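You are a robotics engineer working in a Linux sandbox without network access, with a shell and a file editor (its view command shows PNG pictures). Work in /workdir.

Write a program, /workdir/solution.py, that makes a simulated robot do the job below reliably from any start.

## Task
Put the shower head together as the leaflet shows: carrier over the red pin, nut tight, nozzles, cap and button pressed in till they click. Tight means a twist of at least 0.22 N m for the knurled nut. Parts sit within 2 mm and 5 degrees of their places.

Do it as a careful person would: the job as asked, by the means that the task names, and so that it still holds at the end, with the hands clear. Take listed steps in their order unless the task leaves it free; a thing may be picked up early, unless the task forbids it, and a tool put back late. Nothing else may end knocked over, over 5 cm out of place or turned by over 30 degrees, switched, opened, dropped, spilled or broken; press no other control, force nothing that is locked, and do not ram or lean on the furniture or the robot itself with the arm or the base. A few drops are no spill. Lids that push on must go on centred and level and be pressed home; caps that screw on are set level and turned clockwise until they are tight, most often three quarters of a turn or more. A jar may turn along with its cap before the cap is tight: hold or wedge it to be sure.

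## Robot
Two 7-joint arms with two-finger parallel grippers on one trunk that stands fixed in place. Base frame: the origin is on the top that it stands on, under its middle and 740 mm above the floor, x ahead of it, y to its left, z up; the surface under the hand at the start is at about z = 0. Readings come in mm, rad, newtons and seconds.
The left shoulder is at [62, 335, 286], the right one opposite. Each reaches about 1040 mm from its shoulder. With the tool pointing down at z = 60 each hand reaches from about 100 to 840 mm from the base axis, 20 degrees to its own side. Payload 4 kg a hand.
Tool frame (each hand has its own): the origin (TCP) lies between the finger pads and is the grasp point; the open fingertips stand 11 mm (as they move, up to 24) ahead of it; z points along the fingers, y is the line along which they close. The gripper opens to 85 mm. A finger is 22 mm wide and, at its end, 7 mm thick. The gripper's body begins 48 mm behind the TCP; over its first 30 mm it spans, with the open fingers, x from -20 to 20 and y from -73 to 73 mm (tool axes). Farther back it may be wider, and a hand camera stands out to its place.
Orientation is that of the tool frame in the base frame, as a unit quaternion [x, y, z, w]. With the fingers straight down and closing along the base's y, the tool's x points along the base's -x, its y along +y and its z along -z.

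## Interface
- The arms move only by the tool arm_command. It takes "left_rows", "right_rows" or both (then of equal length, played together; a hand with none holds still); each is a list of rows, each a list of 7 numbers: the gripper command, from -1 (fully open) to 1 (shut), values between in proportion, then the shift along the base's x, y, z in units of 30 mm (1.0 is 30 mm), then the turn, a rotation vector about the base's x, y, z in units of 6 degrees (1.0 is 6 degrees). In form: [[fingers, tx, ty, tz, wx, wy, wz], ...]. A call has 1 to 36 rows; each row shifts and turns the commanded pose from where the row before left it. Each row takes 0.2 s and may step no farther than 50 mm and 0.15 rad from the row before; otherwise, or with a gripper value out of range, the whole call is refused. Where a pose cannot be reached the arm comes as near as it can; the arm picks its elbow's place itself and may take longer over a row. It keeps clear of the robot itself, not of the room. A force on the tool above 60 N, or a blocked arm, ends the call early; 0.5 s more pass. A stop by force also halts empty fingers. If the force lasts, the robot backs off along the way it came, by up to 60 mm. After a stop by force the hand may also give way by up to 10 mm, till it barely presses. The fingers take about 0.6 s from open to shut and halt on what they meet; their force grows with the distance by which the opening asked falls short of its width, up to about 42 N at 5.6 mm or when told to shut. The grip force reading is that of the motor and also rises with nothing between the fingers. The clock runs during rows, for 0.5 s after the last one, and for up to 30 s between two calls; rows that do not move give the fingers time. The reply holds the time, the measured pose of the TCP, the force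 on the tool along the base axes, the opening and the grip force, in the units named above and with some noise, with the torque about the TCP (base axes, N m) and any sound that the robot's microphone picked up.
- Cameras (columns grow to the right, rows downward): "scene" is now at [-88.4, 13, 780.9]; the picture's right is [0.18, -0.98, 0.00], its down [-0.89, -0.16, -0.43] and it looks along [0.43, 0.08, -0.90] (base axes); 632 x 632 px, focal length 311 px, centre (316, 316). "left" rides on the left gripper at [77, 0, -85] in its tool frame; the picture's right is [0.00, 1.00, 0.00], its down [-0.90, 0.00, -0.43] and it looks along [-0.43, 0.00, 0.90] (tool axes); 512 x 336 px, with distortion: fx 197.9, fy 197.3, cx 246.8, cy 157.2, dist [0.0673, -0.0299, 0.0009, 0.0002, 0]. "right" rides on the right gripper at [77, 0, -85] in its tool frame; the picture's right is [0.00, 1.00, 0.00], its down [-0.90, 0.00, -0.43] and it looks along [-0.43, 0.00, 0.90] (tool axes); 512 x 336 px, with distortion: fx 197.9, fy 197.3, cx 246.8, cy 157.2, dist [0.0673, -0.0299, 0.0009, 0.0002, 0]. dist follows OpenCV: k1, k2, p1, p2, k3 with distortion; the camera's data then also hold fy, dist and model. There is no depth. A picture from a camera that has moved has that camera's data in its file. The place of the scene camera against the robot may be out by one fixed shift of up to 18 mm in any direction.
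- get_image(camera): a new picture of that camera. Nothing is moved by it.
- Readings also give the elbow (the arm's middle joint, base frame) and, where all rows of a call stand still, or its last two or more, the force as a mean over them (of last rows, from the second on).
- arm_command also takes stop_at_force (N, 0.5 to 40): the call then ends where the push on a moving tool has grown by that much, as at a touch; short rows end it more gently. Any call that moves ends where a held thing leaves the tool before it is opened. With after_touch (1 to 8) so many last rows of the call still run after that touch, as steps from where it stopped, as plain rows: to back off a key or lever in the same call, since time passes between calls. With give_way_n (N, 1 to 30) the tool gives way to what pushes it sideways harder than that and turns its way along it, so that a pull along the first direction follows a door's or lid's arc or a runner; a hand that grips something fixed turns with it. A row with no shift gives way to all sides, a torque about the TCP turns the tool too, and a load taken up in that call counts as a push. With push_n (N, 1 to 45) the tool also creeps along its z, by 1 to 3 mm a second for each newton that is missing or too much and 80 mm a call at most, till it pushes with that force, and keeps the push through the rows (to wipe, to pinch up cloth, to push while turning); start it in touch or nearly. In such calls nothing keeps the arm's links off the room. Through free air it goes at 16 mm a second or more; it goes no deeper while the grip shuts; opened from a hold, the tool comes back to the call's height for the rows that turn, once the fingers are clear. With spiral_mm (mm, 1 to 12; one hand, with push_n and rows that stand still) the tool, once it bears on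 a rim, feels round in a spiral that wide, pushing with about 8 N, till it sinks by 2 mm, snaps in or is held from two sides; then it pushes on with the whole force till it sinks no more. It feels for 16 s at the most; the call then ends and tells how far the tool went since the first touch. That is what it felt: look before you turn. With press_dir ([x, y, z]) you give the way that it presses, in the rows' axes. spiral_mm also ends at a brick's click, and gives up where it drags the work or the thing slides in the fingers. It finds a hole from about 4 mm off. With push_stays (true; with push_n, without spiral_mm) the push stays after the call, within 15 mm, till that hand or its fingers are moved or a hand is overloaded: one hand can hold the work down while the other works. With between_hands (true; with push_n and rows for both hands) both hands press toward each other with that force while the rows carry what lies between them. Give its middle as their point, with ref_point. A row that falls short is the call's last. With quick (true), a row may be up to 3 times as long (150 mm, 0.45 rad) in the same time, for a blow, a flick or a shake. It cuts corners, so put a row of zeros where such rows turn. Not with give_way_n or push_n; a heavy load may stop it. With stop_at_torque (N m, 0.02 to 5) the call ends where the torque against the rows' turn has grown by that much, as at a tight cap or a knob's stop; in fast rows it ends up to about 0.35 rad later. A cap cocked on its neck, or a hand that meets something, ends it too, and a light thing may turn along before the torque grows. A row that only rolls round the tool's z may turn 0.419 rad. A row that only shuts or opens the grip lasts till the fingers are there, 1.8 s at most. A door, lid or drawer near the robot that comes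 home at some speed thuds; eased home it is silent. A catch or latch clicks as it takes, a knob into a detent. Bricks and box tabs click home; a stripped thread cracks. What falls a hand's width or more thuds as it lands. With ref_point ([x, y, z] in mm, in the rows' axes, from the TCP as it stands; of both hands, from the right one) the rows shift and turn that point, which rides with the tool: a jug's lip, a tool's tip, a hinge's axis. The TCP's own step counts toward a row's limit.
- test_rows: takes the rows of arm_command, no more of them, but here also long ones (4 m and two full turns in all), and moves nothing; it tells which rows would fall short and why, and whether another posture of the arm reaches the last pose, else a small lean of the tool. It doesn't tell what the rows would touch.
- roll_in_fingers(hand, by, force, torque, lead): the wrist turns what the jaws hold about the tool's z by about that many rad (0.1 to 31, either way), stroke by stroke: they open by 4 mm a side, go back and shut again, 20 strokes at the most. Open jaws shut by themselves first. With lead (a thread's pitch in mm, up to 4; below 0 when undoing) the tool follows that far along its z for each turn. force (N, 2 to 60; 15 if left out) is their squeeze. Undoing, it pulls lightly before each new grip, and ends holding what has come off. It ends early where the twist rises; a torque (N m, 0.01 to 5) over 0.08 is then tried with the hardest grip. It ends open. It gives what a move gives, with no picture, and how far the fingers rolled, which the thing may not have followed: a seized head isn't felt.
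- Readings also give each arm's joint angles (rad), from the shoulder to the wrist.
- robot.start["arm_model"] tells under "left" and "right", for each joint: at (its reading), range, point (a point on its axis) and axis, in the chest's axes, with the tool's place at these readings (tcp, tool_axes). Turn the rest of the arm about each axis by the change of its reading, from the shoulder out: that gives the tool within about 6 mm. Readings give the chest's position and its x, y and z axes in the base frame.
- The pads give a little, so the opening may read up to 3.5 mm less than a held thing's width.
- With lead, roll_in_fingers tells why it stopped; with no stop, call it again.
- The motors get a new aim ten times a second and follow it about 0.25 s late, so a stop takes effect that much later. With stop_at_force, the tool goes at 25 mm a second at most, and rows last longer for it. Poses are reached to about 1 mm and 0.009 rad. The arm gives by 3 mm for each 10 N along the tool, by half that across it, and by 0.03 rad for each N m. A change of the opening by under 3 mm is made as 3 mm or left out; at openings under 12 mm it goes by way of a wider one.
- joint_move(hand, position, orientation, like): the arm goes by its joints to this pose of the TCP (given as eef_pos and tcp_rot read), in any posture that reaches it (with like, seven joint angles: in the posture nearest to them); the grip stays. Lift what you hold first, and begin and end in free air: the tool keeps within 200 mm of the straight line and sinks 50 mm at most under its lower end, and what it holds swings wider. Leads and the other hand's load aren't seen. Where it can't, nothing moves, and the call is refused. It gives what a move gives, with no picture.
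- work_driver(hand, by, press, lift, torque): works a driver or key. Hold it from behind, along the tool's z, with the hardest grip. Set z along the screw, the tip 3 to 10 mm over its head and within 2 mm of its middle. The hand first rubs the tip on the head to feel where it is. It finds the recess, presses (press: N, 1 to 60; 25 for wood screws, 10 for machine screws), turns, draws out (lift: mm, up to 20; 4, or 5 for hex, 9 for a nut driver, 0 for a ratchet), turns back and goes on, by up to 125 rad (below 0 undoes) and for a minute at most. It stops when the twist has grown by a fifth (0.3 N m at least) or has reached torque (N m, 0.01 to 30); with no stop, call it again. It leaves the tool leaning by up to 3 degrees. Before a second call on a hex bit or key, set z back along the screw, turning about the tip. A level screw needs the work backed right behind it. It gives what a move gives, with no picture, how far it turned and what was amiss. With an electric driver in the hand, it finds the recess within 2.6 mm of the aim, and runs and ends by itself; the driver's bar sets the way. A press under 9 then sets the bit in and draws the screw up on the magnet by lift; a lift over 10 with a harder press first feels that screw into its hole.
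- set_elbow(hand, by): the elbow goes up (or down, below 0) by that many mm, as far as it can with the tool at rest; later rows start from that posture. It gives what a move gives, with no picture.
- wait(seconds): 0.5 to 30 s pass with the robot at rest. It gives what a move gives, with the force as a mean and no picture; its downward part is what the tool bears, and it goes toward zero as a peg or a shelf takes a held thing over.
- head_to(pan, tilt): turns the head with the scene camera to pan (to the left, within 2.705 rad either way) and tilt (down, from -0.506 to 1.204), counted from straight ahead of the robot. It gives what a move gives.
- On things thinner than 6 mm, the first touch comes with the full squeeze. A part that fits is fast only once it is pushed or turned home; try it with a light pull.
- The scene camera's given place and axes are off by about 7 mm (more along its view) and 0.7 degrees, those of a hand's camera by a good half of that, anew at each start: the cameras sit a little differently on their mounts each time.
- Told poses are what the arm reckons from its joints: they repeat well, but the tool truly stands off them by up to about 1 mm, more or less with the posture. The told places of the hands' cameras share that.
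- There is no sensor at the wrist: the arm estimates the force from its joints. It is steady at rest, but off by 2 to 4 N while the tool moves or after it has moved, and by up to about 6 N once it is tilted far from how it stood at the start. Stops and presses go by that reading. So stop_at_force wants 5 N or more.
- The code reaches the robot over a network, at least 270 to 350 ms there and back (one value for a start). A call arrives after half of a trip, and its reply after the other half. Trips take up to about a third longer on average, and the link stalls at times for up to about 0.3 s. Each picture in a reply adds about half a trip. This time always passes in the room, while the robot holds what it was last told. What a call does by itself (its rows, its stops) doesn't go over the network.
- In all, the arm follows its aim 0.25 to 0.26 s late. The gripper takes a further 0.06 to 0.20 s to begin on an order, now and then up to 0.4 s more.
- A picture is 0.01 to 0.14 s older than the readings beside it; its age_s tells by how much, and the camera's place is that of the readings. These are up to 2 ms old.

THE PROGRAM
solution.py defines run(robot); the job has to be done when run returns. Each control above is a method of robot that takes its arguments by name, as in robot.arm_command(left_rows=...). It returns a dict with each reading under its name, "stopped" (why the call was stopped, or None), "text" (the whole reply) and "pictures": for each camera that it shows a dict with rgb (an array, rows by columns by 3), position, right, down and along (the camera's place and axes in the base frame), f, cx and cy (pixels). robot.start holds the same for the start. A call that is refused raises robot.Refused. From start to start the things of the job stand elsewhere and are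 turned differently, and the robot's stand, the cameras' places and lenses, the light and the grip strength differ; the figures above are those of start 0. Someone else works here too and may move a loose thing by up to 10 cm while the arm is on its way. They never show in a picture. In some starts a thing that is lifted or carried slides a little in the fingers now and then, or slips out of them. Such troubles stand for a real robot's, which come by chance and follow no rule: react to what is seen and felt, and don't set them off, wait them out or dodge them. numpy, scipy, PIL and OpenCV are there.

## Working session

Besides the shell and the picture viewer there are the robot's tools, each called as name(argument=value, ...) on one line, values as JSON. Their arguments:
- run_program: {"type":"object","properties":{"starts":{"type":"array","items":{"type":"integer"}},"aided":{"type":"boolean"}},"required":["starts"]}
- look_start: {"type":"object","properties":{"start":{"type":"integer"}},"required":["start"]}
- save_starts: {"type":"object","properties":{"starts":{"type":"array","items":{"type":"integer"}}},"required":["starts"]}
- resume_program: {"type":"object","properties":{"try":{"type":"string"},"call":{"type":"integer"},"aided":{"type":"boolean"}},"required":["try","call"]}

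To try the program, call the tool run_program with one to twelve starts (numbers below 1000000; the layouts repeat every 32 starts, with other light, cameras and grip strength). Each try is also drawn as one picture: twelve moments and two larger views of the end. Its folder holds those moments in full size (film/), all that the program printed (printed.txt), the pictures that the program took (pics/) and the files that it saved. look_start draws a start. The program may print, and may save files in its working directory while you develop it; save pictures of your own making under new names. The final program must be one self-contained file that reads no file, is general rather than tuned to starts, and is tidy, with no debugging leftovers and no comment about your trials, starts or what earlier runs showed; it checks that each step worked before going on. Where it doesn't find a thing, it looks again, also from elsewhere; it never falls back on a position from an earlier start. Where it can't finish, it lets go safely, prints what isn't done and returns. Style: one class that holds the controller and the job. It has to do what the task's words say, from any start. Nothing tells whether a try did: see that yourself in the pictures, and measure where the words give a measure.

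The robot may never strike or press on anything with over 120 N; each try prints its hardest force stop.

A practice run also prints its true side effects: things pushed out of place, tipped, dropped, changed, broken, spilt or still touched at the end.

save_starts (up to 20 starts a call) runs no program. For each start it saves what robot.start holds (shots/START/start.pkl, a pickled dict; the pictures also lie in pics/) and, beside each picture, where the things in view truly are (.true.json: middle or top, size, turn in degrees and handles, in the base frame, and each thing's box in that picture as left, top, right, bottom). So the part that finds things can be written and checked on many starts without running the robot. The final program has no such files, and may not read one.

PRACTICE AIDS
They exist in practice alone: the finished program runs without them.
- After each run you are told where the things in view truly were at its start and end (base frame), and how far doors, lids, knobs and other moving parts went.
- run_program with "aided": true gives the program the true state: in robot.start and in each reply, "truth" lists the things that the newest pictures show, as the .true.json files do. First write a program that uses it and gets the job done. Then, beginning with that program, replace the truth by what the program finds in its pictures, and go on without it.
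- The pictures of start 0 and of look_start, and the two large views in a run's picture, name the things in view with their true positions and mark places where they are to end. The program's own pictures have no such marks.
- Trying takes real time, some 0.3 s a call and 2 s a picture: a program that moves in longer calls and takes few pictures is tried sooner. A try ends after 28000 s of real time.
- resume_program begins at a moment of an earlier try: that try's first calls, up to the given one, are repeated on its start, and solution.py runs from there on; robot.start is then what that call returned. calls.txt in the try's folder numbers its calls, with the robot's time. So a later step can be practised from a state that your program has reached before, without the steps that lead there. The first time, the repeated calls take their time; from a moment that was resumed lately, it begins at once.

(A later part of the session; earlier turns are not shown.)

```bash
cd /workdir && ls && wc -l src/*.py && cat dev/build.sh && cat src/a_model.py
```

```text
dev
pics
runs
shots
solution.py
src
src_v1
src_v2
start0
v
  376 src/a_model.py
  412 src/b_vision.py
  104 src/c_plan.py
  690 src/d_job.py
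 1582 total
#!/bin/bash
# build.sh [final | extra.py]
cd /workdir
cat src/a_model.py src/b_vision.py src/c_plan.py src/d_job.py > solution.py
if [ "$1" != final ]; then
  printf '\n\nEXTRA_TRACE = ()\nALWAYS_MARK = True\ndef MAIN(job): job.run()\n' >> solution.py
  [ -n "$1" ] && cat $1 >> solution.py
  cat dev/wrap.py >> solution.py
fi
python3 -c "import ast;ast.parse(open('solution.py').read())"; python3 -m pyflakes solution.py 2>/dev/null | head
"""Puts the shower head together in the order of its leaflet.

Lengths are in mm and angles in degrees. A pose is a 4x4 matrix. A part's own frame lies in the
middle of its underside; the body's frame lies on the table under the stud, x along the handle.
"""
from collections import namedtuple
from functools import lru_cache
from itertools import product

import cv2
import numpy as np
from numpy.linalg import inv, norm
from scipy.ndimage import gaussian_filter1d
from scipy.optimize import least_squares
from scipy.spatial.transform import Rotation

# ---------------------------------------------------------------------------------- geometry

DOWN = np.diag([1.0, -1.0, -1.0, 1.0])


def pose(xyz=(0, 0, 0), yaw=0.0, tilt=0.0):
    """A pose turned by yaw about the vertical, with its x axis raised by tilt."""
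    cy, cp = np.cos(np.radians([yaw, tilt]))
    sy, sp = np.sin(np.radians([yaw, tilt]))
    return np.array([[cy * cp, -sy, -cy * sp, xyz[0]], [sy * cp, cy, -sy * sp, xyz[1]],
                     [sp, 0, cp, xyz[2]], [0, 0, 0, 1]])


def nudge(change):
    """The pose for a shift and a rotation vector, given as six numbers."""
    result = pose(change[:3])
    result[:3, :3] = Rotation.from_rotvec(change[3:6], degrees=True).as_matrix()
    return result


def raised(frame, height):
    return pose((0, 0, height)) @ frame


def transform(frame, points):
    return np.asarray(points, float) @ frame[:3, :3].T + frame[:3, 3]


def yaw_of(frame):
    return np.degrees(np.arctan2(frame[1, 0], frame[0, 0]))


def tilt_of(frame):
    return np.degrees(np.arccos(np.clip(frame[2, 2], -1, 1)))


def turn_between(first, second):
    return Rotation.from_matrix(second[:3, :3] @ first[:3, :3].T).as_rotvec(degrees=True)


def distance(first, second):
    """How far apart two poses are, seen from above."""
    return norm(first[:2, 3] - second[:2, 3])


def polar(radius, angle, z=0.0):
    return radius * np.cos(np.radians(angle)), radius * np.sin(np.radians(angle)), z


def lattice(xs, ys, zs):
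    return np.stack(np.meshgrid(xs, ys, zs, indexing='ij'), -1).reshape(-1, 3).astype(float)


def circle(radius, near_z, far_z=None, at=(0, 0), sign=0):
    """Outline rows: x, y, outward normal, height on the camera's side and on the other, sign.

    The sign is 1 where the picture is brighter outside the line, -1 where darker, else 0.
    """
    angles = np.linspace(0, 2 * np.pi, int(12 + 1.2 * radius), endpoint=False)
    normals = np.stack([np.cos(angles), np.sin(angles)], 1)
    rest = np.tile([near_z, near_z if far_z is None else far_z, sign], (len(angles), 1))
    return np.hstack([at[:2] + radius * normals, normals, rest])


def loop(radius, z):
    """Points on a level circle."""
    return circle(radius, z)[:, [0, 1, 4]]


def square(half, z):
    sides = ((1, 0), (0, 1), (-1, 0), (0, -1))
    return np.array([[half * nx - s * ny, half * ny + s * nx, nx, ny, z, z, 0]
                     for nx, ny in sides for s in np.linspace(-0.9, 0.9, 18) * half])


def block(frame, x, y, top, half=(0, 0), radius=0, bore=-1e3):
    """An obstacle that stands on the table: a box with rounded sides, a cylinder or a tube."""
    return [*transform(frame, (x, y, 0))[:2], np.radians(yaw_of(frame)), *half, radius, bore, top]


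def gaps(points, blocks):
    """For each obstacle and each point, the gap between them; below 0 if the point is inside."""
    x, y, yaw, half_x, half_y, radius, bore, top = np.array(blocks).T[:, :, None]
    dx, dy = points[:, 0] - x, points[:, 1] - y
    along = np.abs(dx * np.cos(yaw) + dy * np.sin(yaw)) - half_x
    across = np.abs(dy * np.cos(yaw) - dx * np.sin(yaw)) - half_y
    beside = np.hypot(along.clip(0), across.clip(0)) + np.maximum(along, across).clip(None, 0)
    return np.maximum(np.maximum(beside - radius, bore - beside), points[:, 2] - top)


def clearance(points, blocks):
    return gaps(points, blocks).min()


def floor_under(points, blocks):
    """The height of the table, or of the highest obstacle, at each point."""
    return np.max((gaps(points * (1, 1, 0), blocks) < 0) * np.array(blocks)[:, -1:], axis=0)


# ---------------------------------------------------------------------------------- the robot

SHOULDERS = {'left': np.array([60.0, 330.0, 286.0]), 'right': np.array([60.0, -330.0, 286.0])}
UPPER_ARM, FOREARM, HAND_LENGTH = 420.8, 314.3, 309.5
FULL_OPENING = 85.0
FINGER_HALF_WIDTH = 11.0


def posture(hand, tool):
    """Joint angles (rad) for a tool pose with the elbow straight up; None if out of reach."""
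    side = 1 if hand == 'left' else -1
    wrist = tool[:3, 3] - HAND_LENGTH * tool[:3, 2] - SHOULDERS[hand]
    span, azimuth = norm(wrist), np.arctan2(wrist[1], wrist[0])
    if not 265 < span < 724:
        return None
    elbow = np.arccos((span ** 2 - UPPER_ARM ** 2 - FOREARM ** 2) / (2 * UPPER_ARM * FOREARM))
    lift = np.arccos(wrist[2] / span) - np.arctan2(FOREARM * np.sin(elbow),
                                                   UPPER_ARM + FOREARM * np.cos(elbow))
    forearm = Rotation.from_euler('ZY', [azimuth, lift + elbow]).as_matrix()
    rest = forearm.T @ tool[:3, :3] @ np.diag([-1.0, -1.0, 1.0])
    twist, bend, roll = Rotation.from_matrix(rest).as_euler('ZYZ')
    if abs(twist) > np.pi / 2:
        twist, bend, roll = twist - np.sign(twist) * np.pi, -bend, roll - np.sign(roll) * np.pi
    if abs(azimuth) > 2.0 or abs(bend) > 1.95 or abs(roll) > 2.8:
        return None
    return np.array([-side * azimuth, lift, 0, elbow, side * twist, bend, side * roll])


def tool_at(hand, angles):
    """The tool pose for some joint angles (rad)."""
    side = 1 if hand == 'left' else -1
    azimuth, lift, swivel, elbow, twist, bend, roll = np.degrees(angles)
    return (pose(SHOULDERS[hand], -side * azimuth, -lift)
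            @ pose((0, 0, UPPER_ARM), side * swivel, -elbow)
            @ pose((0, 0, FOREARM), side * twist, -bend)
            @ pose((0, 0, HAND_LENGTH), side * roll + 180))


def summit(start, goal, rise):
    """The posture halfway between two others, raised at the shoulder by rise (rad)."""
    return (start + goal) / 2 - (0, rise, 0, 0, 0, 0, 0)


def rise_between(hand, start, goal, points, blocks):
    """The rise that a joint move needs halfway, so that the tool's points clear the obstacles."""
    def room(angles):
        return gaps(transform(tool_at(hand, angles), points), blocks).min(1)

    needed = np.minimum(room(start), room(goal)).clip(None, 25) - 6
    lacks = {}
    for rise in (0, 0.12, 0.25, 0.4):
        way = np.linspace([start, goal], summit(start, goal, rise), 12).reshape(-1, 7)
        lacks[rise] = max(np.max(needed - room(angles)) for angles in way)
        if lacks[rise] < 0:
            break
    return min(lacks, key=lacks.get)


def heading(hand, point):
    """The direction from a hand's shoulder to a point."""
    away = point - SHOULDERS[hand]
    return np.degrees(np.arctan2(away[1], away[0]))


def pose_cost(hand, way, points, blocks):
    """How awkward the first of some tool poses is; infinite if the arm cannot take them all."""
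    postures = []
    for tool in way:
        postures.append(posture(hand, tool))
        if postures[-1] is None:
            return np.inf
    points = np.vstack([transform(tool, points) for tool in way])
    room = gaps(points, blocks).min(1)
    if min(room.min(), points[:, 2].min()) < 0.8:
        return np.inf
    _, _, _, elbow, twist, _, roll = postures[0]
    return 3 * np.sum((12 - room).clip(0)) + abs(roll) + 4 * abs(twist) + 20 * max(0.7 - elbow, 0)


def fingertip(opening):
    """How far the fingertips stand ahead of the TCP; they swing forward as they close."""
    return np.sqrt(56.8 ** 2 - (opening / 2 - 5.5) ** 2) - 32.1


def finger_sections(opening):
    """Cross-sections of a finger, from its tip back: z, half width, inner y and outer y."""
    tip, inner = fingertip(opening), opening / 2
    return [(tip, 11, inner, inner + 7), (tip - 5, 11, inner, inner + 8),
            (tip - 8, 11, inner, inner + 13), (tip - 26, 11, inner, inner + 14),
            (tip - 36, 19, inner, inner + 28), (-48, 20, min(inner, 12), min(inner + 56, 73)),
            (-78, 20, 0, 73)]


@lru_cache
def hand_points(opening):
    """Points on the fingers, the camera and the wrist, in the tool frame."""
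    fingers = [lattice(np.linspace(-half, half, 5), (-outer, -inner, inner, outer), z)
               for z, half, inner, outer in finger_sections(opening)]
    camera = lattice((50, 100), (-48, 0, 48), (-125, -70))
    wrist = [polar(47, angle, z) for angle in range(0, 360, 30) for z in range(-330, -70, 50)]
    return np.vstack(fingers + [camera, wrist])


# ---------------------------------------------------------------------------------- the parts

# A pixel's colour is (log green/red, log green/blue, log brightness), less that of the table.
COLOURS = {'table': (0, 0, 0), 'shade': (0, 0, -0.7), 'green': (0.38, 0.28, -0.3),
           'blue': (0.18, -0.42, -0.2), 'orange': (-0.6, 0.5, 0), 'red': (-0.7, 0, -0.4),
           'wood': (-0.45, 0.25, -0.2), 'tan': (-0.25, 0.1, 0.25), 'white': (-0.17, -0.14, 0.55),
           'beige': (-0.2, -0.06, 0.05), 'grey': (-0.16, -0.17, -0.25),
           'black': (-0.17, -0.14, -1.0)}
LABELS = {colour: label for label, colour in enumerate(COLOURS)}
HIDDEN = len(COLOURS)
TABLE, METAL = 'table shade', 'white beige grey black'

RAIN_POCKETS = [polar(40, angle) for angle in (30, 150, 270)]
JET_POCKETS = [polar(40, angle) for angle in (90, 210, 330)]
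INLET, BUTTON_HOLE, PIN = (33.7, 0), (119, 0), (-49.2, 0)
PIN_HOLE = circle(4, 8.8, at=PIN, sign=1)


def pockets(rain_radius, jet_radius, z):
    return np.vstack([circle(rain_radius, z, at=at, sign=1) for at in RAIN_POCKETS]
                     + [circle(jet_radius, z, at=at, sign=1) for at in JET_POCKETS])


# band: the radii and height of the top's coloured area; rim and holes: outlines;
# hubs: discs (radius, z) that hide what lies behind them; width: between the fingers;
# grip: the least, the usual and the greatest height of the fingertips in a grip;
# profile: the circles (radius, z) that bound a part that is no plain cylinder
Part = namedtuple('Part', 'radius height colour band rim width grip holes hubs profile',
                  defaults=((), (), ()))
PARTS = {
    'filter': Part(11, 20, 'tan', (0, 10.5, 20), circle(11, 0, 20), 22, (3, 12, 16)),
    'limiter': Part(7.3, 14, 'green', (3, 7, 14), circle(7.3, 0, 14), 14.6, (3, 7.5, 10.5)),
    'ring': Part(64.5, 6, 'red', (59, 64, 5),
                 np.vstack([circle(64.5, 1, 5), circle(58.5, 5, 1)]), 6, (1.2, 1.2, 2.5)),
    'carrier': Part(63.5, 21, 'grey black', (53, 63, 8.8), circle(63.5, 0, 8.8), 19, (11, 11, 15),
                    pockets(11.7, 9.7, 8.8), [(10.5, 21)], [(63.5, 0), (63.5, 8.8)]),
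    'rain nozzle': Part(11, 17, 'white', (0, 10.5, 17), circle(11, 0, 17), 22, (3, 8, 13)),
    'jet nozzle': Part(8.8, 17, 'blue', (0, 8.5, 17), circle(8.8, 0, 17), 17.6, (3, 8, 13)),
    'spray face': Part(68.5, 28.3, 'white', (54, 68, 19.6), circle(68.5, 0, 19.6), 35.4, (21, 21, 24),
                       pockets(11.85, 9.8, 19.6), [(19, 28.3)], [(68.5, 0), (68.5, 19.6)]),
    'nut': Part(18, 11.7, 'black grey', (7, 17.5, 11.7), circle(17.8, 0, 11.7), 35.5, (3, 3, 8.5)),
    'cap': Part(15, 14, 'beige grey black tan', (0, 13, 14), circle(13, 14), 30, (3, 5, 9),
                profile=[(11.8, 0), (15, 6.5), (15, 12.5), (13.5, 14)]),
    'button': Part(10.5, 15.3, 'orange wood', (0, 10, 14), circle(10.5, 7, 13), 21, (3, 5, 9.5),
                   profile=[(7.9, 0), (10.5, 4.5), (10.5, 15), (9, 15.3)]),
}
DISCS = ('ring', 'carrier', 'spray face')
# The radii between which a top shows a recess or holes, and how uneven they make it look in a
# blurred picture; the underside of such a part is plain.
MARKS = {'filter': (5, 9, 0.25), 'rain nozzle': (5, 8.5, 0.035), 'jet nozzle': (3.5, 6.6, 0.032),
         'nut': (8, 14.5, 0.45)}
PLAIN = 0.016
# The tilts at which a part can lie on a level surface and be told from each other by its shape.
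LIES = {'cap': (0, 54, 90, 180), 'button': (0, 66, 90, 180), **dict.fromkeys(DISCS, (0,))}
RING_WALL, REST_HEIGHT, COLLAR_TOP = 61.5, 12.0, 46.0

BODY_OUTLINE = np.vstack(
    [circle(54, 46, sign=1), circle(58, 46), square(80, 6.7), circle(11.55, 25.5, at=INLET, sign=1)]
    + [circle(3.7, 9.5, at=at, sign=-1) for at in product((-68, 68), repeat=2)])


@lru_cache
def hull_points(name):
    """Points round a part, counted from its middle."""
    part = PARTS[name]
    profile = part.profile or [(part.radius, 0), (part.radius, part.height)]
    return np.array([polar(radius, angle, z - part.height / 2) for radius, z in profile
                     for angle in range(0, 360, 10 if name in DISCS else 24)])


def outer_points(name):
    """Points round a part in its own frame."""
    return hull_points(name) + (0, 0, PARTS[name].height / 2)


def lying(name, centre, yaw, tilt):
    """The pose of a part that has its middle at centre."""
    return pose(centre, yaw, tilt) @ pose((0, 0, -PARTS[name].height / 2))


def turned_over(thing):
    return thing._replace(pose=thing.pose @ pose((0, 0, PARTS[thing.name].height), 0, 180))


def middle_of(thing):
    return transform(thing.pose, (0, 0, PARTS[thing.name].height / 2))


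def underside(name, frame):
    """The height of a part's lowest point."""
    return transform(frame, outer_points(name))[:, 2].min()


def on_table(name, spot, yaw, tilt):
    """The pose of a part that touches the table, with its middle over a spot."""
    frame = lying(name, spot, yaw, tilt)
    return raised(frame, -underside(name, frame))


def body_pattern():
    """Where the blue plate, the metal and the bare table show round the body."""
    plate = lattice(np.arange(-75, 76, 10), np.arange(-75, 76, 10), 6.7)
    plate = plate[(norm(plate[:, :2], axis=1) > 84) & (np.abs(plate[:, :2]).min(1) > 25)]
    around = square(88, 0)[:, [0, 1, 4]]
    bowl = loop(56, 46)[::2]
    handle = lattice(np.arange(100, 210, 10), (-8, 8), 37)
    return [(plate, 'blue', 2), (around, TABLE, 1), (bowl, METAL, 1), (handle, METAL, 1)]


def leaflet_pattern():
    """Where paper and table show; the frame lies in the middle of the sheet's lower edge."""
    across, slope = np.linspace(-200, 200, 21), pose(tilt=63)
    sheet = transform(slope, lattice((15, 60, 150, 280), across, 0))
    ends = transform(slope, lattice(np.arange(10, 290, 30), (-222, 222), 0))
    return [(sheet, METAL, 3), (lattice(-12, across, 0), TABLE, 1), (ends, TABLE, 1)]


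def rest_pattern():
    """Where the long bars of the ring's rest, an H of wood, and the table beside them show."""
    along = np.arange(-62, 63, 4)
    return [(lattice((-39, -31, 31, 39), along, REST_HEIGHT), 'wood tan orange', 2),
            (lattice((-43, -27, 27, 43), along, REST_HEIGHT), TABLE, 1)]


def rest_blocks(rest):
    return [block(rest, x, 0, REST_HEIGHT, half=half)
            for x, half in ((-35, (5, 65)), (0, (30, 5)), (35, (5, 65)))]


def body_blocks(body):
    """The plate and its screws, the bowl, its wall, the stud, the pin and the handle."""
    return [block(body, 0, 0, 7, half=(80, 80)),
            *(block(body, *at, 10, radius=5) for at in product((-68, 68), repeat=2)),
            block(body, 0, 0, 26.5, radius=70), block(body, 0, 0, 40, radius=70, bore=54),
            block(body, 0, 0, COLLAR_TOP, radius=58, bore=54), block(body, 0, 0, 46, radius=8),
            block(body, 0, 0, 73, radius=5), block(body, *PIN, 56, radius=5),
            block(body, 145, 0, 38, half=(80, 16)), block(body, 172, 0, 22, half=(19, 26))]


def part_blocks(thing):
    name, frame, (x, y, _) = thing.name, thing.pose, middle_of(thing)
    points = transform(frame, outer_points(name))
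    radius = norm(points[:, :2] - (x, y), axis=1).max()
    bore = 58 if name == 'ring' else -1e3
    return [block(pose(), x, y, points[:, 2].max(), radius=radius, bore=bore),
            *(block(frame, 0, 0, frame[2, 3] + top, radius=hub) for hub, top in PARTS[name].hubs)]


def leaflet_blocks(leaflet):
    """The sloping leaflet, and all that is behind it."""
    return [*(block(leaflet, (195 + front) / 2, 0, 2 * front + 27, half=((195 - front) / 2, 230))
              for front in np.arange(0, 135, 13.5)), block(leaflet, 700, 0, 2000, half=(500, 2000))]


LOOSE_PARTS = block(pose(), 0, 0, 45, radius=3000)
ROBOT_BLOCKS = [block(pose(), x, y, 900, radius=radius)
                for x, y, radius in ((0, 0, 62), (60, 330, 68), (60, -330, 68))]
```

```bash
cd /workdir && cat src/b_vision.py
```

```text
# ---------------------------------------------------------------------------------- vision

View = namedtuple('View', 'camera lens rgb labels')
# What is known round a part that has fallen: obstacles, its middle when fitted, other parts of
# its kind, and guesses that have proved wrong.
Setting = namedtuple('Setting', 'blocks seat twins misjudged')
Thing = namedtuple('Thing', 'name pose score inspected', defaults=(False,))


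def project(view, points):
    """Pixel positions of points in the base frame; those behind the camera land far outside."""
    local = (points - view.camera[:3, 3]) @ view.camera[:3, :3]
    depth = np.maximum(local[..., 2], 1e-3)
    x, y = local[..., 0] / depth, local[..., 1] / depth
    fx, fy, cx, cy, k1, k2, p1, p2, k3 = view.lens
    r2 = np.minimum(x * x + y * y, 3.0)
    gain = 1 + r2 * (k1 + r2 * (k2 + r2 * k3)) + 2 * (p1 * y + p2 * x).clip(-0.01, 0.01)
    return np.stack([cx + fx * (x * gain + p2 * r2), cy + fy * (y * gain + p1 * r2)], -1)


def make_view(picture, mount):
    """A picture with its camera's mount corrected and each pixel's nearest colour."""
    camera = pose(picture['position'])
    camera[:3, :3] = np.transpose([picture['right'], picture['down'], picture['along']])
    lens = (picture['f'], picture.get('fy', picture['f']), picture['cx'], picture['cy'],
            *picture.get('dist', [0.0] * 5))
    rgb = np.asarray(picture['rgb'], np.float32)
    logs = np.log(cv2.GaussianBlur(cv2.resize(rgb, None, fx=2, fy=2), (0, 0), 0.9) + 8)
    shades = np.dstack([logs[..., 1] - logs[..., 0], logs[..., 1] - logs[..., 2], logs.mean(2)])
    greenish = shades[(shades[..., 0] > 0.08) & (shades[..., 1] > 0.1) & (logs[..., 1] > 4)]
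    if len(greenish):
        shades -= np.median(greenish[::7], axis=0)
    gaps = [np.square(shades - np.float32(colour)) @ np.float32([1, 1, 0.03])
            for colour in COLOURS.values()]
    return View(camera @ nudge(mount), lens, rgb / 255, np.argmin(gaps, axis=0).astype(np.uint8))


def hide(view, corners):
    """Marks what lies within some corners as unseen."""
    pixels = (2 * project(view, corners) + 0.5).clip(-9999, 9999)
    hull = cv2.convexHull(pixels.round().astype(np.int32))
    cv2.fillConvexPoly(view.labels, hull, HIDDEN)
    cv2.polylines(view.labels, [hull], True, HIDDEN, 9)


def hide_fingers(view, tool, opening):
    sections = finger_sections(opening)
    for side, pair in product((-1, 1), zip(sections, sections[1:])):
        corners = [lattice((-half, half), (side * inner, side * outer), z)
                   for z, half, inner, outer in pair]
        hide(view, transform(tool, np.vstack(corners)))


def labels_at(view, points):
    column, row = np.moveaxis((2 * project(view, points) + 1).clip(-1, 9999).astype(int), -1, 0)
    rows, columns = view.labels.shape
    inside = (row > 5) & (row < rows - 6) & (column > 5) & (column < columns - 6)
    return np.where(inside, view.labels[row * inside, column * inside], HIDDEN)


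def shows(labels, colours, unseen=0.0):
    """1 where a label is one of the colours, 0 where it is another, unseen where it is hidden."""
    return np.float32([name in colours.split() for name in COLOURS] + [unseen])[labels]


def colour_share(view, name, frame, colours):
    """How much of what the camera sees of a part's top shows one of the colours."""
    inner, outer, z = PARTS[name].band
    labels = labels_at(view, transform(frame, loop((inner + 2 * outer) / 3, z)))
    return shows(labels, colours).sum() / max(np.sum(labels != HIDDEN), 1)


def rgb_at(view, pixels):
    pixels = pixels.astype(np.float32)
    return cv2.remap(view.rgb, pixels[..., 0], pixels[..., 1], cv2.INTER_LINEAR,
                     borderMode=cv2.BORDER_REPLICATE)


def ground_map(view, centre, reach, z, cell):
    """The labels on a level square, and the points they belong to."""
    steps = np.arange(-reach, reach + cell, cell)
    points = lattice(centre[0] + steps, centre[1] + steps, z).reshape(len(steps), len(steps), 3)
    return labels_at(view, points), points


def band_mean(image, inner, outer, cell):
    """For each cell, the image's mean between two radii round it."""
    steps = np.arange(-int(outer / cell) - 1, int(outer / cell) + 2) * cell
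    radius = np.hypot(*np.meshgrid(steps, steps))
    kernel = (np.minimum(radius - inner, outer - radius) / cell + 0.5).clip(0, 1)
    return cv2.filter2D(image, -1, np.float32(kernel / kernel.sum()))


def detect_discs(view, centre, reach, cell=2.0):
    """The ring, the carrier and the spray face, each as a band of its colour."""
    things = []
    for name, base in [('ring', REST_HEIGHT), *product(DISCS, [0])]:
        part = PARTS[name]
        inner, outer, z = part.band
        labels, points = ground_map(view, centre, reach + 80, base + z, cell)
        score = band_mean(shows(labels, part.colour, 0.3), inner, outer, cell) * (
            band_mean(shows(labels, TABLE, 0.5), outer + 8, outer + 16, cell) / 0.7).clip(0, 1) ** 2
        place = points.reshape(-1, 3)[score.argmax()]
        if score.max() > 0.4 and norm(place[:2] - centre[:2]) < reach:
            things.append(Thing(name, pose((*place[:2], base)), float(score.max())))
    return list({thing.name: thing for thing in sorted(things, key=lambda thing: thing.score)}.values())


def name_blob(labels, width, pixel):
    """Which small part a blob is, by its colours and its width; blur narrows a dark one."""
    for name, least in (('limiter', 0.25), ('jet nozzle', 0.25), ('button', 0.2), ('filter', 0.5)):
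        if shows(labels, PARTS[name].colour).mean() > least and width < 34:
            return name
    if shows(labels, 'white').mean() > 0.35 and width < 29:
        return 'rain nozzle'
    dark = shows(labels, 'black grey').mean() > 0.8
    return 'nut' if dark and width + 2.5 * pixel > 32 else 'cap'


def detect_small_parts(view, centre, reach, cell=1.5):
    """The small parts, each as an island in the table's colour."""
    labels, points = ground_map(view, centre, reach + 40, 9, cell)
    count, islands, boxes, _ = cv2.connectedComponentsWithStats(np.uint8(1 - shows(labels, TABLE)))
    things = []
    for index in range(1, count):
        if boxes[index, 2:4].max() * cell > 70 or boxes[index, 4] * cell ** 2 < 110:
            continue
        area, colours = points[islands == index], labels[islands == index]
        sight = area.mean(0) - view.camera[:3, 3]
        frame = pose(yaw=np.degrees(np.arctan2(sight[1], sight[0])))
        local = area @ frame[:3, :3]
        place = transform(frame, (local.min(0) + local.max(0)) / 2) * (1, 1, 0)
        pixel = norm(sight) / view.lens[0]
        width = np.ptp(local[:, 1]) + cell - pixel
        fill = len(area) * cell ** 2 / np.prod(np.ptp(local[:, :2], axis=0) + cell)
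        if norm(place[:2] - centre[:2]) < reach and 8 < width < 48 and HIDDEN not in colours:
            things.append(Thing(name_blob(colours, width, pixel), pose(place), float(fill)))
    return things


def detect_parts(view, centre, reach, names):
    """The parts within reach of centre. One that is not among the names is the mirroring cap."""
    discs = detect_discs(view, centre, reach)
    return discs + [thing if thing.name in names else thing._replace(name='cap')
                    for thing in detect_small_parts(view, centre, reach)
                    if all(distance(thing.pose, disc.pose) > 66 for disc in discs)]


def match_pattern(view, pattern, guess, reach, turn):
    """The pose near the guess at which the pattern's colours fit best, and the share that fits."""
    total = sum(weight for _, _, weight in pattern)
    for count in (9, 5, 5):
        shifts = lattice(*(np.linspace(-r, r, 2 * count + 1) for r in reach), 0)
        trials = []
        for yaw in np.linspace(-turn, turn, max(7, int(turn / 3) + 1)):
            scores = sum(weight * shows(labels_at(view, transform(
                guess, shifts[:, None] + transform(pose(yaw=yaw), points))), colours, 0.4).mean(1)
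                for points, colours, weight in pattern)
            trials.append((scores.max() / total, yaw, shifts[scores.argmax()]))
        score, yaw, shift = max(trials, key=lambda trial: trial[0])
        guess, reach, turn = guess @ pose(shift, yaw), np.divide(reach, count - 2), min(turn / 2, 6)
    return guess, score


def detect_body(view, centre, reach):
    """The body's pose within reach of centre, and the share of its pattern that fits."""
    labels, points = ground_map(view, centre, reach + 150, 15, 4.0)
    score = (band_mean(shows(labels, 'blue'), 75, 105, 4.0)
             * band_mean(shows(labels, METAL), 0, 55, 4.0)
             * band_mean(shows(labels, TABLE, 0.5), 120, 150, 4.0))
    guess = pose((*points.reshape(-1, 3)[score.argmax(), :2], 0))
    return match_pattern(view, body_pattern(), guess, (40, 40), 180)


def outline_points(view, outline, frame, hubs=()):
    """An outline's points and normals in its own frame, and which of them the camera sees."""
    eye = transform(inv(frame), view.camera[:3, 3])
    near = ((eye[:2] - outline[:, :2]) * outline[:, 2:4]).sum(1) > 0
    points = np.column_stack([outline[:, :2], np.where(near, outline[:, 4], outline[:, 5])])
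    seen = labels_at(view, transform(frame, points)) != HIDDEN
    for radius, z in hubs:
        crossing = points + (eye - points) * ((z - points[:, 2:]) / (eye[2] - points[:, 2:]))
        seen &= (points[:, 2] >= z) | (norm(crossing[:, :2], axis=1) > radius)
    return points, np.column_stack([outline[:, 2:4], np.zeros(len(outline))]), seen


def find_edges(view, outline, frame, hubs, reach):
    """For the outline's visible points, the picture's edges within reach pixels across it."""
    points, normals, seen = outline_points(view, outline, frame, hubs)
    pixels = project(view, transform(frame, points))
    along = project(view, transform(frame, points + 0.1 * np.cross((0, 0, 1), normals))) - pixels
    along /= norm(along, axis=1, keepdims=True) + 1e-9
    across = along[:, ::-1] * (-1, 1)
    offsets = np.arange(-reach - 1, reach + 1.01, 0.25)
    line = pixels[:, None] + offsets[:, None] * across[:, None]
    profile = sum(rgb_at(view, line + step * along[:, None]) for step in (-1, 0, 1)) / 3
    slope = 4 * gaussian_filter1d(profile, 2.0, axis=1, order=1)
    sign = outline[:, 6:]
    strength = np.where(sign == 0, norm(slope, axis=2) / np.sqrt(3), sign * slope.mean(2))
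    before, middle, after = strength[:, 3:-5], strength[:, 4:-4], strength[:, 5:-3]
    peaks = middle * ((middle >= before) & (middle > after))
    best = np.arange(len(points)), np.argmax(peaks * np.exp(-(offsets[4:-4] / reach) ** 2), 1)
    curve = np.minimum(before[best] - 2 * middle[best] + after[best], -1e-9)
    offset = offsets[4:-4][best[1]] + 0.125 * ((before[best] - after[best]) / curve).clip(-1, 1)
    good = seen & (peaks[best] > 0.012)
    return points[good], (pixels + offset[:, None] * across)[good], across[good], seen.sum()


def fit_edges(scene, outline, hubs, spread, reaches):
    """The numbers for which scene(numbers), a list of (view, pose), puts the outline on edges.

    spread is how far each number may be from 0. Also gives the share of the outline that fits.
    """
    def misses(numbers, edges):
        return np.concatenate([((project(view, transform(frame, points)) - pixels) * across).sum(1)
                               for (view, frame), (points, pixels, across, _)
                               in zip(scene(numbers * spread), edges)])

    scaled = np.zeros(len(spread))
    for reach in reaches:
        edges = [find_edges(view, outline, frame, hubs, reach)
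                 for view, frame in scene(scaled * spread)]
        scaled = least_squares(lambda x: np.append(misses(x, edges), 0.2 * x), scaled,
                               loss='cauchy', f_scale=reach / 5).x
    visible = max(sum(edge[3] for edge in edges), len(outline) / 4)
    return scaled * spread, np.sum(np.abs(misses(scaled, edges)) < 0.8) / visible


def fit_pose(view, outline, frame, spread, hubs=(), reaches=(4, 2.5, 1.5)):
    """Refines a pose along and about its own axes, each by about its spread."""
    change, quality = fit_edges(lambda numbers: [(view, frame @ nudge(numbers))],
                                outline, hubs, np.array(spread, float), reaches)
    return frame @ nudge(change), quality


def contrast(view, outline, frame, hubs):
    """The mean difference in colour across an outline."""
    points, normals, seen = outline_points(view, outline, frame, hubs)
    outer, inner = rgb_at(view, project(view, transform(frame, [points + normals, points - normals])))
    return np.sum(norm(outer - inner, axis=1) * seen) / max(seen.sum(), 1)


def locate(view, name, guess):
    """The exact pose of a part that lies flat near the guess, and the share of outline that fits."""
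    part = PARTS[name]
    frame, quality = fit_pose(view, part.rim, guess, (5, 5, 0, 0, 0, 0))
    if len(part.holes):
        frame = max((frame @ pose(yaw=yaw) for yaw in range(120)),
                    key=lambda trial: contrast(view, part.holes, trial, part.hubs))
        frame, quality = fit_pose(view, np.vstack([part.rim, part.holes]), frame,
                                  (2, 2, 0, 0, 0, 3), part.hubs, (2.5, 1.5))
    if name == 'carrier':
        frame = max((frame @ pose(yaw=yaw) for yaw in (0, 120, 240)),
                    key=lambda trial: contrast(view, PIN_HOLE, trial, part.hubs))
    return frame, quality


RAYS = np.array([polar(1, angle)[:2] for angle in range(0, 360, 15)], np.float32)


def hulls(name, lies):
    """For each lie, which is a row of a part's middle and its axis, the points round the middle."""
    axes = lies[:, 3:]
    across = np.cross(axes, (0.6, 0.8, 0.03))
    across /= norm(across, axis=1, keepdims=True)
    return hull_points(name) @ np.stack([across, np.cross(axes, across), axes], 1)


def contours(view, name, lies):
    """For each lie, the part's silhouette and the rim of its nearer end: pixels and normals."""
    centres, axes = lies[:, :3], lies[:, 3:]
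    middle = project(view, centres)[:, None]
    pixels = np.float32(project(view, centres[:, None] + hulls(name, lies)) - middle)
    radii = ((pixels @ RAYS.T).max(1)[:, None] / (RAYS @ RAYS.T).clip(0.01)).min(2)
    count = np.sum(hull_points(name)[:, 2] == hull_points(name)[0, 2])
    top_nearer = np.sum(axes * (view.camera[:3, 3] - centres), axis=1) > 0
    rim = np.where(top_nearer[:, None, None], pixels[:, -count:], pixels[:, :count])
    along = np.roll(rim, 1, axis=1) - np.roll(rim, -1, axis=1)
    normals = along[..., ::-1] * (-1, 1) / (norm(along, axis=2, keepdims=True) + 1e-6)
    return (middle + radii[..., None] * RAYS, RAYS), (middle + rim, normals)


def sample(image, contour, offset):
    """An image's values at a distance outside a contour."""
    pixels, normals = contour
    return cv2.remap(image, np.float32(pixels + offset * normals), None, cv2.INTER_LINEAR)


def edge_on(rgb, contour, width, strong):
    """From 0 to 1, how strong an edge there is at each point of a contour, and how exact."""
    steps = np.diff([sample(rgb, contour, offset) for offset in (-width, 0, width)], axis=0)
    aside = norm(steps[0] - steps[1], axis=2) / (norm(steps, axis=3).sum(0) + 1e-3)
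    strength = np.tanh(norm(steps.sum(0), axis=2) / strong)
    return strength, strength * (1 - 0.75 * aside)


def lie_fit(views, name, lies, blur):
    """How well the pictures show a part in each lie, by its colour and its edges."""
    fits, weights, width = 0, 0, 0.8 + blur
    for view in views:
        outline, rim = contours(view, name, lies)
        scale = view.lens[0] / norm(lies[:, None, :3] - view.camera[:3, 3], axis=2, keepdims=True)
        layers = np.dstack([shows(view.labels, PARTS[name].colour), shows(view.labels, TABLE),
                            view.labels != HIDDEN])
        layers = cv2.resize(layers, None, fx=0.5, fy=0.5, interpolation=cv2.INTER_AREA)
        layers, rgb = (cv2.GaussianBlur(image, (0, 0), blur) for image in (layers, view.rgb))
        core, inside, outside = (sample(layers, outline, offset) for offset in (
            -(3 if name == 'ring' else 4.5) * scale, -width, width))
        seen = inside[..., 2] * outside[..., 2]
        own = ((core[..., 0] * seen).sum(1) / (0.6 * seen.sum(1) + 1e-6)).clip(0, 1)
        strength, exact = edge_on(rgb, outline, width, 0.15)
        fit = (0.35 + 0.25 * exact + 0.3 * edge_on(rgb, rim, width, 0.07)[1].mean(1, keepdims=True)
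               + 0.3 * (outside - inside)[..., 1] - 0.5 * outside[..., 0] * (1 - 0.7 * strength))
        fits += own * np.mean(fit * seen, axis=1)
        weights += seen.mean(1)
    return fits / np.maximum(weights, 1.5)


def doubt(name, lies, setting):
    """What speaks against each lie: it has proved wrong, is sunk in an obstacle or in mid-air."""
    part, centres = PARTS[name], lies[:, :3]
    against = sum(0.1 * (norm(centres - middle_of(thing), axis=1) < 7)
                  * (np.abs(lies[:, 3:] @ thing.pose[:3, 2]) > 0.9) for thing in setting.misjudged)
    if name in DISCS:
        return against
    core = (centres[:, None] + 0.6 * hulls(name, lies)[:, ::3]).reshape(-1, 3)
    room = np.minimum(gaps(core, setting.blocks).min(0), core[:, 2]).reshape(len(lies), -1).min(1)
    astray = norm(centres - setting.seat, axis=1) > 10
    return against + 0.05 * np.maximum(-1 - room, room - 0.5 * part.radius - 4).clip(0) * astray


def settle(name, lies, blocks, tilt):
    """Makes lies rest at a tilt on what is under them; without a tilt, keeps discs face up."""
    if tilt is not None:
        lies[:, 3:5] *= np.sin(np.radians(tilt)) / (norm(lies[:, 3:5], axis=1)[:, None] + 1e-9)
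        lies[:, 5] = np.cos(np.radians(tilt))
        lies[:, 2] = (0 if name in DISCS else floor_under(lies[:, :3], blocks)) - underside(
            name, lying(name, (0, 0, 0), 0, tilt))
    elif name in DISCS:
        lies[lies[:, 5] < 0.5 * norm(lies[:, 3:], axis=1), 5] = 4
    lies[:, 3:] /= norm(lies[:, 3:], axis=1, keepdims=True)


def best_lie(views, name, centre, reach, setting, tilt):
    """The pose within reach of centre that fits best, resting at a tilt or free, and its fit."""
    random, radius = np.random.default_rng(0), PARTS[name].radius
    count = int(1500 + reach ** 2 * (1.5 if tilt is None else 0.5))
    lies = np.hstack([centre + random.uniform(-reach, reach, (count, 3)),
                      random.normal(size=(count, 3))])
    lies[:, 2] = (random.uniform(3, 80, count) if name in DISCS else
                  random.uniform(0, radius + 10, count) + floor_under(lies[:, :3], setting.blocks))
    for spread in (4, 4, 3, 3, 2, 2, 1.5, 1.5, 1, 0.7, 0.5, 0.3):
        settle(name, lies, setting.blocks, tilt)
        fits = lie_fit(views, name, lies, max(0.7 * spread, 0.6))
        order = np.argsort(-fits)[:600]
        lies, fits = lies[order], fits[order] - doubt(name, lies[order], setting)
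        lies = lies[np.argsort(-fits)]
        _, distinct = np.unique(np.round(lies[:, :3] / (2 * spread)), axis=0, return_index=True)
        best = lies[np.sort(distinct)[:32]]
        fresh = np.repeat(best, 640 // len(best), 0)
        fresh += spread * random.normal(size=fresh.shape) / np.repeat([1, radius], 3)
        fresh[::4, 3:] = random.normal(size=fresh[::4, 3:].shape)
        lies = np.vstack([best, fresh])
    x, y, z = best[0, 3:]
    yaw, tilt = np.degrees([np.arctan2(-y, -x), np.arccos(z)])
    return lying(name, best[0, :3], yaw, tilt), fits.max()


def find_lie(views, name, centre, reach, setting):
    """A part that may lie in any way within reach of centre: its likeliest pose, and its fit."""
    for view, twin in product(views, setting.twins):
        hide(view, transform(twin.pose, outer_points(name)))
    for view in views if name == 'button' else ():
        far_from_orange = cv2.blur(shows(view.labels, 'orange'), (45, 45)) < 0.04
        view.labels[far_from_orange & (view.labels == LABELS['wood'])] = LABELS['tan']
    free, free_fit = best_lie(views, name, centre, reach, setting, None)
    resting, resting_fit = max((best_lie(views, name, centre, reach, setting, tilt)
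                                for tilt in LIES.get(name, (0, 90))), key=lambda lie: lie[1])
    if resting_fit > free_fit - (0.12 if underside(name, free) < 4 else 0.04):
        return resting, resting_fit
    return free, free_fit


def marking(view, name, frame):
    """How uneven the upper end of a standing part looks where its top bears marks."""
    spots = np.array([polar(radius, angle, PARTS[name].height) for angle in range(0, 360, 5)
                      for radius in np.linspace(*MARKS[name][:2], 8)])
    shade = np.log(rgb_at(view, project(view, transform(frame, spots[None])))[0].mean(1) + 0.03)
    return np.std(shade - spots @ np.linalg.lstsq(spots, shade, rcond=None)[0])


def fit_held(view, name, tool, hold):
    """The pose in the tool frame of a held ring, carrier or spray face, and the share that fits."""
    part = PARTS[name]
    pads = pose((0, 0, fingertip(part.width) - 3))
    if name == 'ring':
        trials = [pads @ nudge((0, 0, 0, *turn)) @ inv(pads) @ hold
                  for turn in product(range(-12, 13, 2), repeat=3)]
        wall = transform(tool, [transform(trial, loop(RING_WALL, 3)) for trial in trials])
        hold = trials[shows(labels_at(view, wall), part.colour, 0.5).mean(1).argmax()]

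    def moved(numbers):
        return pads @ nudge(numbers) @ inv(pads) @ hold

    spread = (3, 1, 2, 3, 3, 3) if name == 'ring' else (2, 0.5, 1, 1, 2, 2)
    numbers, quality = fit_edges(lambda numbers: [(view, tool @ moved(numbers))],
                                 np.vstack([part.rim, *part.holes]), part.hubs,
                                 np.array(spread, float), (4, 2.5, 1.5))
    slid = name == 'ring' or np.abs(numbers).max() > 1.5
    return moved(numbers if slid else numbers * (0.7, 0, 0, 0, 0, 0.5)), quality
```

```bash
cd /workdir && cat src/c_plan.py
```

```text
# ---------------------------------------------------------------------------------- steps and grips

# place: where the part's underside ends, on the body or on the carrier; yaws: how it may be
# turned there; entry: how far above its place it can first meet a rim; clicks: a push fit
Step = namedtuple('Step', 'name place yaws entry clicks on_carrier', defaults=(False, False))
ANY_YAW = range(0, 360, 15)


def nozzle_step(name, pocket):
    angle = np.degrees(np.arctan2(pocket[1], pocket[0]))
    return Step(name, (*pocket[:2], 3), (angle - 90, angle + 90), 5.8, True, True)


STEPS = [Step('filter', (*INLET, 16), (0, 180), 9.5),
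         Step('limiter', (*INLET, 31), (0, 180), 5),
         Step('ring', (0, 0, 40), ANY_YAW, 6),
         Step('carrier', (0, 0, 46), (0,), 27),
         *(nozzle_step('rain nozzle', pocket) for pocket in RAIN_POCKETS),
         *(nozzle_step('jet nozzle', pocket) for pocket in JET_POCKETS),
         Step('spray face', (0, 0, -6), (0, 120, 240), 17, on_carrier=True),
         Step('nut', (0, 0, 68), ANY_YAW, 5),
         Step('cap', (0, 0, 73.7), ANY_YAW, 6.2, True),
         Step('button', (*BUTTON_HOLE, 32.4), ANY_YAW, 5.4, True)]

# The nut is tight at NUT_TORQUE (N m); if it gets there within LEAST_NUT_TURN (rad), it binds.
THREAD_PITCH, NUT_TORQUE, LEAST_NUT_TURN = 1.25, 0.35, 10.0
HOVER = 135.0
TILTS = (0, 8, -8, 15, -15, 22, -22, 30, -30, 38, 46, 54, 61, 68)
# The tilts at which a part can be set down, each with a penalty for the work that is then left.
RESTS = {0: 0, 15: 25, -15: 25, 80: 100, -80: 100, 90: 105, -90: 105, 180: 200}

# hold: the part's pose in the tool frame; final: good for setting the part in its place
Grip = namedtuple('Grip', 'tool opening hold final')


def hover_over(tool):
    """The tool lifted, and drawn back along its fingers till it passes over everything."""
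    tool = raised(tool, 25)
    return tool @ pose((0, 0, -np.clip((HOVER - tool[2, 3]) / -tool[2, 2], 0, 175)))


def viewpoint(tool):
    """Where the hand looks at a part from: with the camera straight over it, if it is upright."""
    return hover_over(tool) @ pose((0 if tilt_of(tool @ DOWN) > 1 else -60, 0, 0))


def stands(thing):
    """Whether a part is upright on the table, or the ring flat on its rest."""
    heights = (0, REST_HEIGHT) if thing.name == 'ring' else (0,)
    return any(np.allclose(thing.pose[2], (0, 0, 1, z), atol=0.01) for z in heights)


def slant_of(hold):
    """By how much a held part leans in the plane of the finger pads."""
    return np.degrees(np.arctan2(hold[0, 2], -hold[2, 2]))


def rests_for(name, hold, tilts=(-31, 62)):
    """The ways to set a held part down that keep the tool's tilt within the given range."""
    if name in DISCS:
        return {0: 0}
    return {tilt: penalty for tilt, penalty in RESTS.items()
            if tilts[0] < (slant_of(hold) + tilt + 180) % 360 - 180 < tilts[1]}


def grips_for(thing, tilts, shifts):
    """Grips on a part, each with a penalty, for some tilts of the tool and shifts off the middle.

    A leaning finger holds the part near its lower corner.
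    """
    name, part, base, centre = thing.name, PARTS[thing.name], thing.pose, middle_of(thing)
    least, usual, greatest = part.grip
    on_side, upset = 40 < tilt_of(base) < 140, tilt_of(base) > 40
    if upset:
        along_axis = np.degrees(np.arctan2(-base[0, 1], base[1, 1]))
        base = pose((*centre[:2], underside(name, base)), along_axis)
        least = usual = 2.5
        greatest = part.radius + 1.5 if on_side else greatest
    elif name == 'ring' and not stands(thing):
        least = usual = -2.0
    walls = (-RING_WALL, RING_WALL) if name == 'ring' else (0,)
    for tilt, yaw, shift, wall in product(tilts, ANY_YAW, shifts, walls):
        corner = FINGER_HALF_WIDTH * np.clip(tilt / 45, -1, 1)
        overhang = (FINGER_HALF_WIDTH - abs(corner)) * np.sin(np.radians(abs(tilt)))
        skew = abs((yaw + 90) % 180 - 90) if on_side else 0
        width = np.hypot(part.width, part.height) if skew else part.width
        lowest = least if tilt else usual
        for height in np.arange(lowest, greatest + 0.1, 1.5 if greatest - lowest < 5 else 3):
            if on_side and skew < 80 and height > part.radius - 2:
                break
            tool = (base @ pose(polar(shift, yaw, height + overhang), yaw, tilt) @ DOWN
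                    @ pose((corner, wall, -fingertip(part.width))))
            hold = inv(tool) @ thing.pose
            if not len(part.holes):
                hold = (pose(transform(inv(tool), centre)) @ DOWN
                        @ lying(name, (0, 0, 0), 0, -slant_of(hold)))
            final = stands(thing) and (name == 'ring' or not tilt and not shift)
            penalty = 5 * (height - lowest) + 2 * skew + (
                min(rests_for(name, hold).values(), default=300) + abs(tilt) / 4 if upset
                else abs(tilt) + 28 * bool(tilt))
            yield penalty, Grip(tool, width + 13, hold, final)
            yield penalty + 12, Grip(tool, width + 6, hold, final)
```

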